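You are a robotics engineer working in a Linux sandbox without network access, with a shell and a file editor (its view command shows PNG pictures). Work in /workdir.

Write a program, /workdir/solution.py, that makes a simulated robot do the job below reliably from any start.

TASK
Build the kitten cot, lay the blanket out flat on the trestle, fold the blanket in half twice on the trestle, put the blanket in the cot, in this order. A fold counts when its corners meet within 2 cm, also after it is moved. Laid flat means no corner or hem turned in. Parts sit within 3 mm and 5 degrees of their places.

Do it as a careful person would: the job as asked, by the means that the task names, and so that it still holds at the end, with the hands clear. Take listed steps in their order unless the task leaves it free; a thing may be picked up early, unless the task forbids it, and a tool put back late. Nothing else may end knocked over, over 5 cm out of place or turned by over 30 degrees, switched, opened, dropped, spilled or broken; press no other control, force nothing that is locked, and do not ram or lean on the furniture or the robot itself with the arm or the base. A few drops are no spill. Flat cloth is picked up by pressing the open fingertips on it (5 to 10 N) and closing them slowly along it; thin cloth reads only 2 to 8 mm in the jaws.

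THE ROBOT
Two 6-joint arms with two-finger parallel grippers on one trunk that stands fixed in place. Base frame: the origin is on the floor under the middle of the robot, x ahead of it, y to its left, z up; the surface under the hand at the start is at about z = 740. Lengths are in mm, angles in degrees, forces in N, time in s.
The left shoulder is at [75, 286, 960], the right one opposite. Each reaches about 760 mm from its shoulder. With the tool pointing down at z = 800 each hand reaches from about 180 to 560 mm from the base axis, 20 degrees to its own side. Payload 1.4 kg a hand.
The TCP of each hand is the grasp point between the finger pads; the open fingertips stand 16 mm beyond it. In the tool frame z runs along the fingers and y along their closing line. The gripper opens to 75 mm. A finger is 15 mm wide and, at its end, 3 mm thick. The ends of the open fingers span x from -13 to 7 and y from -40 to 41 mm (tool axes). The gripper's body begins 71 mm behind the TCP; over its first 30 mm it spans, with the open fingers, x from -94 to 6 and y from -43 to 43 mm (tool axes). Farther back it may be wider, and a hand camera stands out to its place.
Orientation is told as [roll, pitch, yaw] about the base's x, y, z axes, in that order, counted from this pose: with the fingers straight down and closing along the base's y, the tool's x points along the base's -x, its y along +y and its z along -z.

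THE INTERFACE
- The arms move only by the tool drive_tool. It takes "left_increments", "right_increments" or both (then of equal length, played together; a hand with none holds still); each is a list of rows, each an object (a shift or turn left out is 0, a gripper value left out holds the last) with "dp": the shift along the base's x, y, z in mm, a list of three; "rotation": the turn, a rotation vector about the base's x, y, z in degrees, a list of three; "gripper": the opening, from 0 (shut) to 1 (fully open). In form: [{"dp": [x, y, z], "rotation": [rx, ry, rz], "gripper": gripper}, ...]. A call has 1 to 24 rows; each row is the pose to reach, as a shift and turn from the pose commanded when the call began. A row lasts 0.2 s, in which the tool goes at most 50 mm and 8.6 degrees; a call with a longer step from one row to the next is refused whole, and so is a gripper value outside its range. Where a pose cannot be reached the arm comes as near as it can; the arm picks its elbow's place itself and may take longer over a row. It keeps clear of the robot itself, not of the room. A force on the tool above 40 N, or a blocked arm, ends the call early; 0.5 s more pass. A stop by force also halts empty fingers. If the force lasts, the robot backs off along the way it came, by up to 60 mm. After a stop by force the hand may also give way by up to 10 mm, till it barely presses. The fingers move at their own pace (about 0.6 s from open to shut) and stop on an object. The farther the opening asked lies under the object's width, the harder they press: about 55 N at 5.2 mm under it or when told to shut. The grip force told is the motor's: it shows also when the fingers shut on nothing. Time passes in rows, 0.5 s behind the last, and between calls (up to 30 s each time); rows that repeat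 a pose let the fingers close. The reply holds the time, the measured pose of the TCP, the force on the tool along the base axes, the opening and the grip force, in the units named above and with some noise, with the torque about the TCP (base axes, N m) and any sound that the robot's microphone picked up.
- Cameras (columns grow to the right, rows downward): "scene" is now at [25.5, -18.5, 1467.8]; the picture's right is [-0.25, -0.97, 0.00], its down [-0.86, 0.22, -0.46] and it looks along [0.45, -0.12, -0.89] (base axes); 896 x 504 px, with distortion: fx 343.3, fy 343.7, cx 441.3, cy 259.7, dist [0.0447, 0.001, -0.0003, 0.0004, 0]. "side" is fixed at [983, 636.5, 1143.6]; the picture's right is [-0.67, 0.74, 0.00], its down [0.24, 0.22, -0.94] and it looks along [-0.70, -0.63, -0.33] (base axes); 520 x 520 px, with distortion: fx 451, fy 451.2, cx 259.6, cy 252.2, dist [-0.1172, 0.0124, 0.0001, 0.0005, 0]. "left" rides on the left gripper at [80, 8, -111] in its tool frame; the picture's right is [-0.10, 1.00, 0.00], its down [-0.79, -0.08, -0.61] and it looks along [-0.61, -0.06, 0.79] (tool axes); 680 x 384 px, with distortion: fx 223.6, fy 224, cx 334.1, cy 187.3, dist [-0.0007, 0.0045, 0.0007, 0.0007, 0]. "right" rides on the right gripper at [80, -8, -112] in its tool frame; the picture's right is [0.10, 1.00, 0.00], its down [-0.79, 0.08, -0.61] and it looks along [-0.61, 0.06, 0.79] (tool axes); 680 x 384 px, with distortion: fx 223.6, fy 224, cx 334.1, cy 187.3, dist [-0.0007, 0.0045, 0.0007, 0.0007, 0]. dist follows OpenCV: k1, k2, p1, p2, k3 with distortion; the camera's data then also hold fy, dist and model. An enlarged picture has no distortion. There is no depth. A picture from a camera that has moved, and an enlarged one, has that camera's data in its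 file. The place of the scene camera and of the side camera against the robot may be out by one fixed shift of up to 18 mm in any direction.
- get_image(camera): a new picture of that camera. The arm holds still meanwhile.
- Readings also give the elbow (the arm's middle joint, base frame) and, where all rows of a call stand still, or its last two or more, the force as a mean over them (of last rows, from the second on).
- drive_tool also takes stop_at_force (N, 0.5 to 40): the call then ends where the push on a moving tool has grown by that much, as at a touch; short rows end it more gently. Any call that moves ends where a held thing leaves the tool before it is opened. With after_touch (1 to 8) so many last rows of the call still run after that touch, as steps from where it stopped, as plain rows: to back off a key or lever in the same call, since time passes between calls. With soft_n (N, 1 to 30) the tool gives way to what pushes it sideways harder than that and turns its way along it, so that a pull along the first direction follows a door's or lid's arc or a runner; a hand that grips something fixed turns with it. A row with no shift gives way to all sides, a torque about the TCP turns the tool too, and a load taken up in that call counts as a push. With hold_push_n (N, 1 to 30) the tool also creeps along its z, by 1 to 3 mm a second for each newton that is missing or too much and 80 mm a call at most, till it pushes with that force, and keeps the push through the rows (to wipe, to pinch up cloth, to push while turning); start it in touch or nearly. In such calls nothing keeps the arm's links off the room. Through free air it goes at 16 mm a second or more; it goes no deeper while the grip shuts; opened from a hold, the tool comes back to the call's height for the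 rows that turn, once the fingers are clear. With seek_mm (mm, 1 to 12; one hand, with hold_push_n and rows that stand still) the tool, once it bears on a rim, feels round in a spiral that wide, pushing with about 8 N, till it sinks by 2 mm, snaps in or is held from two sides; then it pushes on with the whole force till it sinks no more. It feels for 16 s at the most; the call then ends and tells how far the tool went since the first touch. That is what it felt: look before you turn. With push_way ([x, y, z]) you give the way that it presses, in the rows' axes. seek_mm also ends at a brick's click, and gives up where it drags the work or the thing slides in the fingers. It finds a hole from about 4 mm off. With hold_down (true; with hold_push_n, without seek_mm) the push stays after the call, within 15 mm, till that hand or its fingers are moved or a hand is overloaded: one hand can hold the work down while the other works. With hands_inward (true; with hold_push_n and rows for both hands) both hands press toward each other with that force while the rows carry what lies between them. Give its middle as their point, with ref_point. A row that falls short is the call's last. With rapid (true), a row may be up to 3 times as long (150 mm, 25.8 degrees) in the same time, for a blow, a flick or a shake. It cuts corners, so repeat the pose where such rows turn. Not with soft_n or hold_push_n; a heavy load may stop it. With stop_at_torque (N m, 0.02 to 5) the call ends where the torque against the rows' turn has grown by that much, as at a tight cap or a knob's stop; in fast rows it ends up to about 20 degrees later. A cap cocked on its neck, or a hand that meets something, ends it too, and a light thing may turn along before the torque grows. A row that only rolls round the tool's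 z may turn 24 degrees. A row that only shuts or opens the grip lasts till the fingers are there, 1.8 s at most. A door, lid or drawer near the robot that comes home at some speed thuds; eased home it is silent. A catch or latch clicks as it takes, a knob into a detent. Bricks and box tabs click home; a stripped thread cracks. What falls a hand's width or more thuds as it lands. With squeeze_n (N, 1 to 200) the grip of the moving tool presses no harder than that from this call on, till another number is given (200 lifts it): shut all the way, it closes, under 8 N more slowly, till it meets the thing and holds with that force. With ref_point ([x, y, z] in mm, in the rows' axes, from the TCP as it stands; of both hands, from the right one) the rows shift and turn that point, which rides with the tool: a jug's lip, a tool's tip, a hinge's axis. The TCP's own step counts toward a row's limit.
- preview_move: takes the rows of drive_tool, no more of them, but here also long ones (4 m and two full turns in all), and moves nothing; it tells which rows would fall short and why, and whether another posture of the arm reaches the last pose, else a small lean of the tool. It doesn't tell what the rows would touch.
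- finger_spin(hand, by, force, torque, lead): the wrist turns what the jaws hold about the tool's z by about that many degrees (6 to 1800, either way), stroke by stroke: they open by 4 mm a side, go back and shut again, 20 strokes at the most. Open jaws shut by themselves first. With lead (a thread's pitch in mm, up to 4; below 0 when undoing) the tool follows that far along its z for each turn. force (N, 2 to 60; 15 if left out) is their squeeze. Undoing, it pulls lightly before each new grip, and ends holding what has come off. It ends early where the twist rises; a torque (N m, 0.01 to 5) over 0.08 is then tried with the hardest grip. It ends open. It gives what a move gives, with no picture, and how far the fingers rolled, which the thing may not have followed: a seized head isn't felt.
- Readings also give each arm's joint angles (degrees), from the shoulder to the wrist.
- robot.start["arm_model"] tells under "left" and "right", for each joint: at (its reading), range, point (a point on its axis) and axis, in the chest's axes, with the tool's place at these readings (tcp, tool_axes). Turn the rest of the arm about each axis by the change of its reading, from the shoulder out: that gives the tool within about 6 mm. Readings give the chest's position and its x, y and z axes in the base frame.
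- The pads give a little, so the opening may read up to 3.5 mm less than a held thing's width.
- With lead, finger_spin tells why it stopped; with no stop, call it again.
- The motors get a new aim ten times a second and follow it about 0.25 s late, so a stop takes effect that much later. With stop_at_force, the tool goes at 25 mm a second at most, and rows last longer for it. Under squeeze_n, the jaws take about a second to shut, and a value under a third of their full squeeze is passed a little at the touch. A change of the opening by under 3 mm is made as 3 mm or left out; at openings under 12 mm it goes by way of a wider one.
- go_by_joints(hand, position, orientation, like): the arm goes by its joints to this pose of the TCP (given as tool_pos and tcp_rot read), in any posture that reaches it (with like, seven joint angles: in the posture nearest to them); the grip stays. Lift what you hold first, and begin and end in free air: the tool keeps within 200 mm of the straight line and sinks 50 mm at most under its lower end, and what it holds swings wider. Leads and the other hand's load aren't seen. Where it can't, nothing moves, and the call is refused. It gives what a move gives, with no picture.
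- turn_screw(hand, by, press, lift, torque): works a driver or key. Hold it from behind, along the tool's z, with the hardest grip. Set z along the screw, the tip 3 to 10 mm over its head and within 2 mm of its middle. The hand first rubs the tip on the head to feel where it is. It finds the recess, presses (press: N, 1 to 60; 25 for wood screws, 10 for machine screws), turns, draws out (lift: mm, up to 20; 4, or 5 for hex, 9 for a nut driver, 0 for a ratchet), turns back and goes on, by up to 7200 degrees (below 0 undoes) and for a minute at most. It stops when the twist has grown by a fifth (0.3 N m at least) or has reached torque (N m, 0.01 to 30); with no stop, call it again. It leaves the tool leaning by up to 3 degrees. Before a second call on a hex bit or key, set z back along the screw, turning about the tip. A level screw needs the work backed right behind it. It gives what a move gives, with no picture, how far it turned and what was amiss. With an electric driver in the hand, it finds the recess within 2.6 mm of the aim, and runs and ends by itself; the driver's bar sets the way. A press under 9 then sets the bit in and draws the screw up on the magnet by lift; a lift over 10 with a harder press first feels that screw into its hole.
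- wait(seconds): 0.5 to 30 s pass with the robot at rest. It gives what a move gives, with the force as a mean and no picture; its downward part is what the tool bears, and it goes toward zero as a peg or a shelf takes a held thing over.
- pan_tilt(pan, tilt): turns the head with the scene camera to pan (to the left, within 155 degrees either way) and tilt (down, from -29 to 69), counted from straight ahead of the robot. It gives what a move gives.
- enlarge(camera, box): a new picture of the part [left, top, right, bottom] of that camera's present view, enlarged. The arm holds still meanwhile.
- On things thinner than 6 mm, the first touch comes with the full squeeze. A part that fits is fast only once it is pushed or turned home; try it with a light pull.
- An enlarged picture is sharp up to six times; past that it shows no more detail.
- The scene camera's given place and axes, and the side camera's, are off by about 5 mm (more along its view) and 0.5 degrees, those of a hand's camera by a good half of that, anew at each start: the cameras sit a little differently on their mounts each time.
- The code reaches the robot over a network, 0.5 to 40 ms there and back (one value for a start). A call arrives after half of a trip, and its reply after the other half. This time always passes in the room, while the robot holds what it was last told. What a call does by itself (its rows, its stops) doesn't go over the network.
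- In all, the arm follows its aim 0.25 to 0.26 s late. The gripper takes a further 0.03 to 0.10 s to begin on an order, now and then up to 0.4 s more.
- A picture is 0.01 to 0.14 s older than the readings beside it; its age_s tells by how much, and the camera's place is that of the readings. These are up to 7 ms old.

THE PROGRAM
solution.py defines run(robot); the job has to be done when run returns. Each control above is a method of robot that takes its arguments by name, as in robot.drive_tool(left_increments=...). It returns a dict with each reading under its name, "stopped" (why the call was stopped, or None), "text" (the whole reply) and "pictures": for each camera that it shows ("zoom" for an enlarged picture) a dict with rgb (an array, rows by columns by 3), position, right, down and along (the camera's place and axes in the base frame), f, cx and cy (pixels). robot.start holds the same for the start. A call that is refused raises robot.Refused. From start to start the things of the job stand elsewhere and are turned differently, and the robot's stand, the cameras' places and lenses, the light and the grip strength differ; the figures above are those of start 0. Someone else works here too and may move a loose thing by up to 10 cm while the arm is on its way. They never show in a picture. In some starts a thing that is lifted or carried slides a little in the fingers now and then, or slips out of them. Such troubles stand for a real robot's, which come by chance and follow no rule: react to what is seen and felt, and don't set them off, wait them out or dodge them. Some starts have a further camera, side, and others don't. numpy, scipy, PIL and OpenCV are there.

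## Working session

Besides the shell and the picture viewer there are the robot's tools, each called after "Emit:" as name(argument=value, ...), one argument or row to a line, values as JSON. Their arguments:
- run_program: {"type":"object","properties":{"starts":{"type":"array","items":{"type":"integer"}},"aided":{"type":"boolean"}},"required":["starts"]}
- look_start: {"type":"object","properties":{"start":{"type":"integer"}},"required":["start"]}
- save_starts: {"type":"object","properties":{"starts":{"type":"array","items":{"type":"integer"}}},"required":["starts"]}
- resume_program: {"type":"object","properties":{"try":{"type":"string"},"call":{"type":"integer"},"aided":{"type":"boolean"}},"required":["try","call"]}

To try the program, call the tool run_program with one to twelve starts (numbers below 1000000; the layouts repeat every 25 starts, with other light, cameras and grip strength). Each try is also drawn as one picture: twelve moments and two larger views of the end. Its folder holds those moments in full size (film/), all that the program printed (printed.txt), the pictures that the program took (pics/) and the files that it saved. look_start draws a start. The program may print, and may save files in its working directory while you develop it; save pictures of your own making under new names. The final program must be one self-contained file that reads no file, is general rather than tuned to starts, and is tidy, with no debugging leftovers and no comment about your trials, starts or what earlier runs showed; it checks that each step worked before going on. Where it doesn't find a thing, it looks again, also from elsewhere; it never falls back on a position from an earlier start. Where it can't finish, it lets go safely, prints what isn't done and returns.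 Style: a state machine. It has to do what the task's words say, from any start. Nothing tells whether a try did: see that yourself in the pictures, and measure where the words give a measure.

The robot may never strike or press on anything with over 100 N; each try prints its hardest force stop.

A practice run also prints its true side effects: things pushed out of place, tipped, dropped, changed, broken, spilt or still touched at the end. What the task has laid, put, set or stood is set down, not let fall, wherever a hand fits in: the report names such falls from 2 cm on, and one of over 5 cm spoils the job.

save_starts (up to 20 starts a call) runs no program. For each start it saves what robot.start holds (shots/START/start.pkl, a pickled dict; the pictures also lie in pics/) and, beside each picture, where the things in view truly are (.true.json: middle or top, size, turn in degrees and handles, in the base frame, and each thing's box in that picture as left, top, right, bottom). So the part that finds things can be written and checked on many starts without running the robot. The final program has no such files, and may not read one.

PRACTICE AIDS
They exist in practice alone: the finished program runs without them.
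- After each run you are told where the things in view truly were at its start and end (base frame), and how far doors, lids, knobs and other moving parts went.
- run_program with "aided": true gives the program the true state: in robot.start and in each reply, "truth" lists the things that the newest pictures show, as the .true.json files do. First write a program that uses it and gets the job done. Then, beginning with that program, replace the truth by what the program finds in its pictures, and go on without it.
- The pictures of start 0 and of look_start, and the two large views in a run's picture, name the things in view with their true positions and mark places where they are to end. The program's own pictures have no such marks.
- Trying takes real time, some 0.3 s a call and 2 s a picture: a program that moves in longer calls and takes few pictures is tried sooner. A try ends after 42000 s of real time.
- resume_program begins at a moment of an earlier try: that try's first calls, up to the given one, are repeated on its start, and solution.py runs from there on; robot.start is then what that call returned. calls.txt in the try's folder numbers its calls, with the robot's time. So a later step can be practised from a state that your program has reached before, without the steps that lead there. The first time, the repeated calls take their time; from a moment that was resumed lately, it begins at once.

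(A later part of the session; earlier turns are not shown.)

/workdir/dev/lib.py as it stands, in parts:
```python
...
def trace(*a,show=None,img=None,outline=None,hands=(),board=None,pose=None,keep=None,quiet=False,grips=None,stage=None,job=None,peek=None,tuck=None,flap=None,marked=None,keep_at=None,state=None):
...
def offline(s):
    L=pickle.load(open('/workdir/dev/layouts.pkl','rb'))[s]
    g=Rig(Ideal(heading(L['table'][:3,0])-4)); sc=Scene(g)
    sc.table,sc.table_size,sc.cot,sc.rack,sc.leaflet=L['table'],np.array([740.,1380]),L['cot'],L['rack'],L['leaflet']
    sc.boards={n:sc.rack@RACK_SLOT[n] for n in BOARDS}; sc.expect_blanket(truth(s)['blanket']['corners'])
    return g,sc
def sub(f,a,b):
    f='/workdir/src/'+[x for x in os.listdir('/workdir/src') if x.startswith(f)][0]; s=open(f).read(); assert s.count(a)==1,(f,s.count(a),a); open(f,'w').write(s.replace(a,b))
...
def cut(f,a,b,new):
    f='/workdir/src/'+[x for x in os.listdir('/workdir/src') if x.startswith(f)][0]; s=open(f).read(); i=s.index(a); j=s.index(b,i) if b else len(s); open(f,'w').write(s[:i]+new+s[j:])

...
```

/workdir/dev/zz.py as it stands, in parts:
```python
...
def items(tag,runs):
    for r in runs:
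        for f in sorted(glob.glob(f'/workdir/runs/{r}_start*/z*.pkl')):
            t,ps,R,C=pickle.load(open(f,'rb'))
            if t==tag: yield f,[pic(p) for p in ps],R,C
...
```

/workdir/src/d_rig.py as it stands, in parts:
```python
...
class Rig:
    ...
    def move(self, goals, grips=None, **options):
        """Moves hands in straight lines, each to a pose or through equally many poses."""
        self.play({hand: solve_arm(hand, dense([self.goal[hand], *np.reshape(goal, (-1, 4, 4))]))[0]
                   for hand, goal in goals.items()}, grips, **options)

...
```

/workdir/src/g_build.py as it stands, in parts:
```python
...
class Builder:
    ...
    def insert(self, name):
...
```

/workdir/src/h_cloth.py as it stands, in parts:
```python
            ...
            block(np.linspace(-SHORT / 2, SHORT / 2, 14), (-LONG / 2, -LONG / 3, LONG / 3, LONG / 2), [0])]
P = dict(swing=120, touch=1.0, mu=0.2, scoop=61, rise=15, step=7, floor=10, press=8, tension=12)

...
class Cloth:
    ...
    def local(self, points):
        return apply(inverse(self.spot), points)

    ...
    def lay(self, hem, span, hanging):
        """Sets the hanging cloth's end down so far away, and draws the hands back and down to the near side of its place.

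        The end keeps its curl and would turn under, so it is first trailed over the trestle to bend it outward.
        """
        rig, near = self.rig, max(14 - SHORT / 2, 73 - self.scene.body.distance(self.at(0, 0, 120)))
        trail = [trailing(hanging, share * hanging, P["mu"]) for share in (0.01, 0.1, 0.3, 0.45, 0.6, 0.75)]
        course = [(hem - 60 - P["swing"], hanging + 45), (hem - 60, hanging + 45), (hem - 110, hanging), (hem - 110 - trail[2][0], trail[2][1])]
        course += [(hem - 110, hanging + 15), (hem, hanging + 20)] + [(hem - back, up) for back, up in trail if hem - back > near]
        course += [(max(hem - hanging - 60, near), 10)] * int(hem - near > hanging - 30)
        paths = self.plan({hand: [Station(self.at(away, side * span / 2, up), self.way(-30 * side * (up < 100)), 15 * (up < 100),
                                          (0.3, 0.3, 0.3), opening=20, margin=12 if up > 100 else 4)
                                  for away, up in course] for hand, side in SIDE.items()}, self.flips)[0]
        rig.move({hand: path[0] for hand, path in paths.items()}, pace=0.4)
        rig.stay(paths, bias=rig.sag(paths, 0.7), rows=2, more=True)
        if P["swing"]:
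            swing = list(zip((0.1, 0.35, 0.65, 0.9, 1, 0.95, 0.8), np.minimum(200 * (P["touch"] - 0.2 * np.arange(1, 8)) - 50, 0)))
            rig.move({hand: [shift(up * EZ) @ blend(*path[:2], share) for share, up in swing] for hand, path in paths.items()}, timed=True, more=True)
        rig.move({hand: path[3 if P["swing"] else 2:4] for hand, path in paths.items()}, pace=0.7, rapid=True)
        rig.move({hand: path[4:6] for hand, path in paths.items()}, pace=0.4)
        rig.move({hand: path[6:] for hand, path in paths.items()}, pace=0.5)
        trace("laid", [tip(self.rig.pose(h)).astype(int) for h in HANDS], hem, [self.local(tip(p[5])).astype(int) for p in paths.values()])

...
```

```bash
cd /workdir && cat > /tmp/e.py <<'E'
import sys; sys.path.insert(0,'/workdir/dev')
from lib import *
sub('h','swing=120, touch=1.0, ','')
sub('h','[(hem - 60 - P["swing"], hanging + 45), (hem - 60, hanging + 45), ','[(hem - 60, hanging + 45), ')
cut('h','        if P["swing"]:','        trace("laid", [tip','''        rig.move({hand: path[1:3] for hand, path in paths.items()}, pace=0.7, rapid=True)
        rig.move({hand: path[3:5] for hand, path in paths.items()}, pace=0.4)
        rig.move({hand: path[5:] for hand, path in paths.items()}, pace=0.5)
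''')
sub('h','self.local(tip(p[5]))','self.local(tip(p[4]))')
sub('h','pace=0.7, rapid=True','pace=0.7')
E
python3 /tmp/e.py; grep -n "timed\|rapid" src/*.py; sed -n '104,135p;237,250p;291,359p;389,490p' src/g_build.py; sed -n '/    def find_leaflet/,/    def find_blanket/p' src/e_survey.py
```

```text
src/d_rig.py:92:    def play(self, paths, grips=None, pace=1.0, bias=None, rows=1, more=False, timed=False, **options):
src/d_rig.py:97:        With timed, each stretch of the paths takes one row.
src/d_rig.py:115:        marks = spent[STRETCH::STRETCH] if timed else spent[-1] * np.cumsum(speeds) / speeds.sum()
class Builder:
    """Takes the boards from the rack, passes them from hand to hand and slides them into the cot's posts."""

    def __init__(self, rig, scene):
        self.rig, self.scene, self.rng = rig, scene, np.random.default_rng(0)
        self.grasps = {name: board_grasps(name) for name in BOARDS}
        self.holder = self.grip = self.spared = None
        self.placed = False

    def approach(self, hand, pose, opening=JAWS):
        self.rig.travel({hand: pose @ STAND_OFF}, self.scene.boxes(), {hand: opening})

    def take(self, hand, pose, thickness=9.5):
        """Moves the open fingers over a board, a rail or ribs and closes them; tells whether they hold it."""
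        rig = self.rig
        rig.move({hand: pose @ STAND_OFF}, bias=rig.sag([hand]), rows=2, more=True)
        rig.move({hand: pose}, pace=0.5)
        rig.settle([hand], 2.5, 2)
        rig.stay([hand], {hand: 0})
        trace("took", hand, rig.gap(hand), (inverse(pose) @ rig.pose(hand))[:3, 3])
        if abs(rig.gap(hand) - thickness) < 5.5:
            return True
        self.release(hand)
        return False

    def release(self, hand):
        rig = self.rig
        rig.move({hand: rig.pose(hand)}, bias=unbiased([hand]), more=True)
        rig.stay([hand], {hand: max(JAWS, rig.gap(hand) + 18)}, more=True)
        rig.load[hand] = ()
        rig.move({hand: rig.goal[hand] @ STAND_OFF})

    def bring_within_reach(self, name):
        def reach(cot):
            cramped = max(64 - scene.body.distance(apply(cot @ SEATS[name], FOOT_MARKS + 90 * EZ)).min(), 0) / 8
            return cramped + min(np.sort(self.seat_costs(name, hand, cot, self.grasps[name]))[3] for hand in HANDS)

        scene = self.scene
        for allowed in (1.8, 2.6, 3.0, 3.5, 4.5):
            trace("reach", reach(scene.cot))
            if reach(scene.cot) < allowed:
                return
            self.drag_cot(lambda cot: reach(cot) + astray(cot, scene.cot) / 200,
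                          300 if np.isfinite(reach(scene.cot)) else 1500)
        raise Trouble("the posts stay out of reach")

    def hold(self, name, hand, grip):
        self.holder, self.grip = hand, grip
        points = apply(inverse(grip), board_points(name, 28))
        self.rig.load[hand] = np.c_[points, np.full(len(points), 8)]

    def watch(self, name, lookout=None):
        """Measures how the board sits in the hand."""
        rig, hand = self.rig, self.holder
        if rig.gap(hand) < 4:
            raise Trouble("the %s slipped out" % name)
        guess = rig.pose(hand) @ inverse(self.grip)
        pose = self.scene.see_board(name, guess, ((0.5, 6, 0.5), (10, 1.5, 10)), lookout)
        if pose is not None:
            grip = inverse(pose) @ rig.pose(hand)
            if ((pose - guess) @ self.grip)[2, 3] < 10 and abs(grip[1, 3]) < 11:
                self.hold(name, hand, grip)

    def fetch(self, name):
        rig, scene, grasps, options = self.rig, self.scene, self.grasps[name], []
        place = scene.boards[name]
        lift = 50 if place[2, 3] < TABLE_Z + 18 else TABLE_Z + POST_TOP + 20 - place[2, 3]
        for hand in HANDS:
            costs = grasp_costs(rig, hand, name, place, grasps, lift, scene.boxes(name))
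            if np.isfinite(costs).any():
                direct = costs + self.seat_costs(name, hand, scene.cot, grasps)
                cost, grip, _, _ = self.meeting(name, hand, grasps, costs)
                options += [(direct.min(), hand, grasps[np.argmin(direct)]), (cost + 1, hand, grip)]
        cost, hand, grip = min(options, key=lambda option: option[0], default=(np.inf, None, None))
        if not np.isfinite(cost):
            raise Trouble("the %s is out of reach" % name)
        trace("fetch", name, hand, cost, grip[:3, 3], grip[:3, 2])
        scene.make_way(hand, [place @ grip])
        self.approach(hand, place @ grip)
        seen = scene.see_board(name, place, ((1, 0.3, 3), (10, 10, 1)))
        if (seen is not None and apart(seen, place)[0] > 12) or not self.take(hand, place @ grip):
            raise Trouble("the %s is not where it was" % name)
        del scene.boards[name]
        self.placed = False
        self.hold(name, hand, inverse(place) @ rig.pose(hand))
        rig.move({hand: shift(lift * EZ) @ rig.goal[hand]}, pace=0.25, bias={hand: rig.bias[hand] + rig.lean(hand, 2 * EZ)})
        self.watch(name)

    def can_insert(self, name):
        return self.seat_costs(name, self.holder, self.scene.cot, self.grip[None])[0] < 7

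    def pass_on(self, name):
        rig, scene, giver, taker = self.rig, self.scene, self.holder, OTHER[self.holder]
        cost, _, place, grip = self.meeting(name, giver, self.grip[None], np.zeros(1))
        if cost > 25:
            raise Trouble("the hands can't meet")
        trace("meeting", cost, place[:3, 3], place[:3, 0], place[:3, 2], grip[:3, 3], grip[:3, 2])
        scene.make_way(giver, [place @ self.grip])
        rig.travel({giver: place @ self.grip}, scene.boxes())
        self.watch(name)
        rig.move({giver: place @ self.grip}, bias=rig.sag([giver]))
        self.approach(taker, place @ grip)
        self.watch(name)
        place = rig.pose(giver) @ inverse(self.grip)
        if not self.take(taker, place @ grip):
            raise Trouble("the other hand missed the %s" % name)
        self.hold(name, taker, self.grip @ inverse(rig.pose(giver)) @ rig.pose(taker))
        self.release(giver)
        scene.rest([giver], 2)

    def feet(self, name):
        """How far the two ends of the held board's foot are from their places, in the cot's axes."""
        pose = inverse(self.scene.cot @ SEATS[name]) @ self.rig.pose(self.holder) @ inverse(self.grip)
        return apply(pose, FOOT_ENDS) - FOOT_ENDS

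    def bring(self, name, poses, **options):
        """Moves the held board through poses that are given from its seat."""
        self.rig.move({self.holder: self.scene.cot @ SEATS[name] @ poses @ self.grip}, **options)

    def line_up(self, name, end, push, low, high):
        """Brings the board to a pose over the slots as exactly as the soft joints allow."""
        rig, hand, pose = self.rig, self.holder, tilted(end, push, low, high)
        self.bring(name, pose, pace=0.3)
        self.watch(name, OTHER[hand])
        for _ in range(4):
            self.bring(name, pose, bias=rig.sag([hand], 0.7))
            trace("feet", self.feet(name).ravel())
            if (np.abs(self.feet(name) + FOOT_ENDS - apply(pose, FOOT_ENDS)) < (2.5, 1.7, 4)).all():
                break

    def slide_in(self, name):
        """Sets first one end of the board into its slot, then the other, and lowers it; tells whether it is down."""
        rig, hand, aim = self.rig, self.holder, 0.0
        wiggle = np.c_[np.linspace(0, 1, 12), 4.5 * np.sin(np.arange(1, 13) * np.pi / 2)]
        for attempt in range(8):
            if attempt > 1:
                self.scene.find_cot()
            back, aside = self.rng.uniform((4, -3), (11, 3)) if attempt > 2 else (6, 0)
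            self.watch(name, OTHER[hand])
            feet = self.feet(name)
            inside = feet[:, 2] < ENTRY - 10
            trace("state", feet.ravel(), board=name)
            if (np.abs(feet[inside, :2]) > (11, 6)).any():
                self.bring(name, tilted(1, 0, 20, 20), pace=0.3)
            elif feet[:, 2].max() < 8:
                return True
            elif inside.all():
                for height in (feet[:, 2].min() - 12, 4, -2, -4):
                    if self.feet(name)[:, 2].max() > 4:
                        self.bring(name, shift(max(height, -4) * EZ), pace=0.15, bias=rig.sag([hand], 0.5))
            elif inside.any():
                end = 1 if inside[1] else -1
                self.line_up(name, end, 1, -24, 8)
                self.bring(name, [tilted(end, 4, -26, 4 - 32 * share, (0, aside + sway)) for share, sway in wiggle], rows=14)
            else:
                end = 1 if (self.grip[0, 3] > 20) == (attempt < 4) else -1
                back += 5 * (attempt > 0 and end * feet[0, 0] > 3)
                aim = np.clip(aim - 0.7 * feet[(end + 1) // 2, 1] + aside, -4, 4) * (attempt > 0)
                self.line_up(name, end, -back, 8, 40)
                self.bring(name, [tilted(end, back * (share - 1), 4 - 28 * share, 36 - 26 * share, (aim + sway, aim + sway))
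                                  for share, sway in wiggle], rows=14)
        return False

    def insert(self, name):
        rig, scene, hand = self.rig, self.scene, self.holder
        scene.make_way(hand, [scene.cot @ SEATS[name] @ self.grip])
        rig.travel({hand: scene.cot @ SEATS[name] @ tilted(1, 0, 40, 40) @ self.grip}, scene.boxes())
        scene.find_cot()
        rig.stay([hand], bias=rig.sag([hand]), more=True)
        self.post_lookout(name)
        if not self.slide_in(name):
            raise Trouble("the %s does not go into the posts" % name)
        self.holder, self.placed, scene.boards[name] = None, True, scene.cot @ SEATS[name]
        scene.rest([OTHER[hand]], 2)
        self.release(hand)

    def check_seat(self, name):
        scene = self.scene
        scene.step_aside(HANDS, apply(scene.boards[name], board_points(name, 45)))
        scene.find_cot()
        seat = scene.cot @ SEATS[name]
        pose = scene.see_board(name, seat, ((0.5, 5, 0.3), (2, 0.7, 10)))
        if pose is None:
            raise Trouble("the %s is not in its posts" % name)
        scene.boards[name] = pose
        trace("seat", *apart(pose, seat), board=name)
        if np.less(apart(pose, seat), (12, 3.5)).all():
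            scene.seated.append(name)
            scene.boards[name], self.placed = seat, False

    def back_off(self):
        """Frees the hands that hold no board, and lifts a held board clear of the posts."""
        rig = self.rig
        if self.holder and rig.gap(self.holder) < 4:
            self.holder = None
        for hand in sorted(HANDS, key=lambda hand: hand == self.holder):
            with contextlib.suppress(Trouble):
                if hand == self.holder:
                    low = apply(rig.pose(hand), rig.load[hand][:, :3])[:, 2].min()
                    rig.move({hand: shift(max(TABLE_Z + POST_TOP + 30 - low, 0) * EZ) @ rig.pose(hand)}, {hand: 0}, pace=0.3)
                elif rig.gap(hand) < JAWS + 5:
                    self.release(hand)

    def put_back(self, name):
        """Stands the held board in the rack again."""
        rig, hand = self.rig, self.holder
        poses = self.scene.rack @ RACK_SLOT[name] @ frame(about(2, np.array([0, np.pi]))) @ self.grip
        pose = poses[np.argmax(rig.solve(hand, poses)[1])]
        with contextlib.suppress(Trouble):
            self.scene.make_way(hand, [pose])
            rig.travel({hand: shift(50 * EZ) @ pose}, self.scene.boxes())
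            rig.settle([hand])
            rig.move({hand: pose}, pace=0.2)
        self.release(hand)
    def find_leaflet(self):
        view = self.rig.view
        yaws = heading(self.table[:3, 0]) - 90 + np.arange(-48, 49, 8)
        pose, score = search_shape(view, LEAFLET, self.evidence("white", ["cloth"]), self.places(25, 130), yaws)
        if score > 0.4:
            pose, support = fit_shape([(view, colourless(view), LEAFLET)], pose, (40, 12), STANDING)
            trace("leaflet", pose[:3, 3], heading(pose[:3, 0]), score, support)
            self.leaflet = pose

    def find_rack(self, names):
        """Finds the rack by the boards that still stand in it."""
        parts = [apply(RACK_SLOT[name], part) for name in names for part in BOARDS[name]]
        hidden = [apply(pose, part) for name, pose in self.boards.items() if name not in names for part in BOARDS[name]]
        view = self.rig.view
        evidence = self.evidence("white", ["cloth"], hidden + self.behind_leaflet())
        evidence *= fill(view, [apply(self.table, block(*[(-s / 2 + 8, s / 2 - 8) for s in self.table_size], [0]))])
        places = self.places(14, 60)
        near = cv2.dilate(opened(evidence > 0, 2).view(np.uint8), np.ones((31, 31), np.uint8))
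        places = places[sample(near, view.pixels(places + 50 * EZ)) > 0]
        if not len(places):
            return False
        pose, score = search_shape(view, parts, evidence, places, np.arange(0, 360, 6))
        picture = self.rig.close_up(apply(pose, np.concatenate(parts)), 8)
        pose, support = fit_shape([(picture, colourless(picture), parts)], pose, (14, 5), ((0.2, 0.2, 4), (15, 15, 1)))
        trace("rack", pose[:3, 3], heading(pose[:3, 0]), score, support)
        if support > 0.55:
            self.rack = pose
            self.boards.update({name: pose @ RACK_SLOT[name] for name in names})
        return support > 0.55

    def seek_rack(self, names):
        for which in range(len(RESTS)):
            if which:
                self.rest(which=which)
                self.rig.look()
            if self.find_rack(names):
                return
        raise Unseen("the boards are not in sight")

    def find_empty_rack(self):
        """Measures the empty rack where it was last seen, or else searches around that place."""
        self.step_aside(HANDS, apply(self.rack, RACK))
        for guess in (self.rack, None):
            if guess is None:
                places = self.places(14, 40)
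                guess, _ = search_shape(self.rig.look(), EMPTY_RACK, self.evidence("wood", ("white", "cloth"), [apply(self.cot, np.concatenate(COT))]),
                                        places[norm(places - self.rack[:3, 3]) < 260], heading(self.rack[:3, 0]) + np.arange(-80, 81, 10))
            picture = self.close_up(["rack"], apply(guess, RACK * (1.4, 1.6, 1)))
            guess, support = fit_shape([(picture, wooden(picture), EMPTY_RACK)], guess, (24, 8), STANDING)
            trace("empty rack", guess[:3, 3], heading(guess[:3, 0]), support)
            if support > 0.45:
                self.rack = guess
                return
        raise Unseen("the rack is not in sight")

    def see_hand(self, hand, reach):
        """The pose of a hand as the head camera sees it, or None."""
        rig = self.rig
        pose = rig.pose(hand)
        parts, rest = gripper_shape(hand, rig.gap(hand))
        picture = rig.close_up(apply(pose, np.concatenate(parts)), 16)
        pose, support = fit_shape([(picture, dark_grey(picture), parts)], pose, (reach,), (3, 8),
                                  [apply(pose, part) for part in rest])
        pose, support = fit_shape([(picture, dark_grey(picture), parts)], pose, (reach / 2, 5), (3, 8),
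                                  [apply(pose, part) for part in rest])
        trace("hand", hand, pose[:3, 3] - rig.pose(hand)[:3, 3], support)
        return pose if support > 0.65 else None

    def showing_postures(self, hand, count):
        """Varied postures over the work in which the head camera sees the fingers and the hand's camera."""
        rig, eye, rng = self.rig, self.rig.view.eye, np.random.default_rng(count)
        spots = apply(self.table, rng.uniform((-330, -480, 60), (60, 420, 230), (40000, 3)))
        turns = Rotation.from_euler("xyz", rng.uniform(-1, 1, (len(spots), 3)) * (50, 60, 130), True).as_matrix()
        poses = frame(turns @ DOWN, spots)
        joints, slack = rig.solve(hand, poses)
        joints, poses = joints[slack > 12], poses[slack > 12]
        marks = apply(poses, HAND_MARKS)
        behind = eye + (marks - eye) * (eye[2] - TABLE_Z) / (eye[2] - marks[..., 2:])
        facing = np.einsum("nij,ni->nj", poses[:, :3, :3], unit(eye - poses[:, :3, 3]))
        centres, radii = arm_balls(hand, joints, fingers=False)
        joints = joints[self.on_table(behind, 40).all(1)
                        & ((behind[..., 0] > 240) | (np.abs(behind[..., 1]) > 620)).all(1)
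                        & (facing[:, 2] > -0.75) & (np.abs(facing[:, 1]) < 0.75)
                        & (sight(eye, behind, (centres[:, :-2], radii[:-2])).min(1) > 22)
                        & (sight(eye, behind, rig.balls(OTHER[hand])).min(1) > 30)
                        & (clearance(arm_balls(hand, joints), self.boxes()) > 40)]
        spread = np.c_[joints[:, 3:] * (1, 1, 0.5), tool_pose(hand, joints)[:, :3, 3] / 3]
        chosen = [np.argmin(norm(spread - spread.mean(0)))]
        while len(chosen) < count:
            nearest = np.min([norm(spread - spread[i]) for i in chosen], 0)
            chosen.append(np.argsort(nearest)[int(0.97 * len(nearest))])
        trace("postures", hand, len(joints))
        tour = [rig.joints(hand)]
        while chosen:
            tour.append(joints[chosen.pop(int(np.argmin(np.abs(joints[chosen] - tour[-1]).max(1))))])
        return tour[1:]

    def check_hand(self, hand, reach=14):
        """Adds a sighting of a hand, if there is one to be had, and refits its arm's calibration."""
        rig, seen = self.rig, self.see_hand(hand, reach)
        if seen is None:
            return
        marks = apply(seen, HAND_MARKS)
        self.sightings[hand].append((rig.told(hand), marks))
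        told, marks = map(np.array, zip(*self.sightings[hand]))
        rays = unit(marks - rig.view.eye)

        def misses(values):
            error = apply(tool_pose(hand, Calibration(hand, values).joints(told)), HAND_MARKS) - marks - 3.0 * rays
            error -= 0.7 * rays * (error * rays).sum(-1, keepdims=True)
            return np.r_[np.ravel(error / (1 + (error / 3) ** 2) ** 0.25) / 1.5, values / Calibration.SPREAD]

        fit = optimize.least_squares(misses, rig.calibration[hand].values, x_scale=Calibration.SPREAD)
        trace("calibration", hand, len(told), fit.x[:9], fit.cost)
        aim = rig.calibration[hand].told(rig.posture(hand))
        rig.calibration[hand] = Calibration(hand, fit.x)
        rig.goal[hand] = tool_pose(hand, rig.calibration[hand].joints(aim))

    def calibrate(self):
        """Shows each hand to the head camera in several postures."""
        rig = self.rig
        for hand in HANDS:
            for count in (7, 10):
                if len(self.sightings[hand]) < 5:
                    for posture in self.showing_postures(hand, count):
                        rig.travel({hand: tool_pose(hand, posture)}, self.boxes(), {hand: 75}, more=True)
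                        rig.stay([hand])
                        self.check_hand(hand, 40 if len(self.sightings[hand]) < 3 else 20)
            if len(self.sightings[hand]) < 4:
                raise Trouble("the %s hand was not seen well enough" % hand)
            self.rest([hand], 2)
        offset = np.mean([rig.calibration[hand].values[:3] for hand in HANDS], 0)
        self.body = Boxes((shift(offset), part) for part in BODY)

    def find_blanket(self):
```

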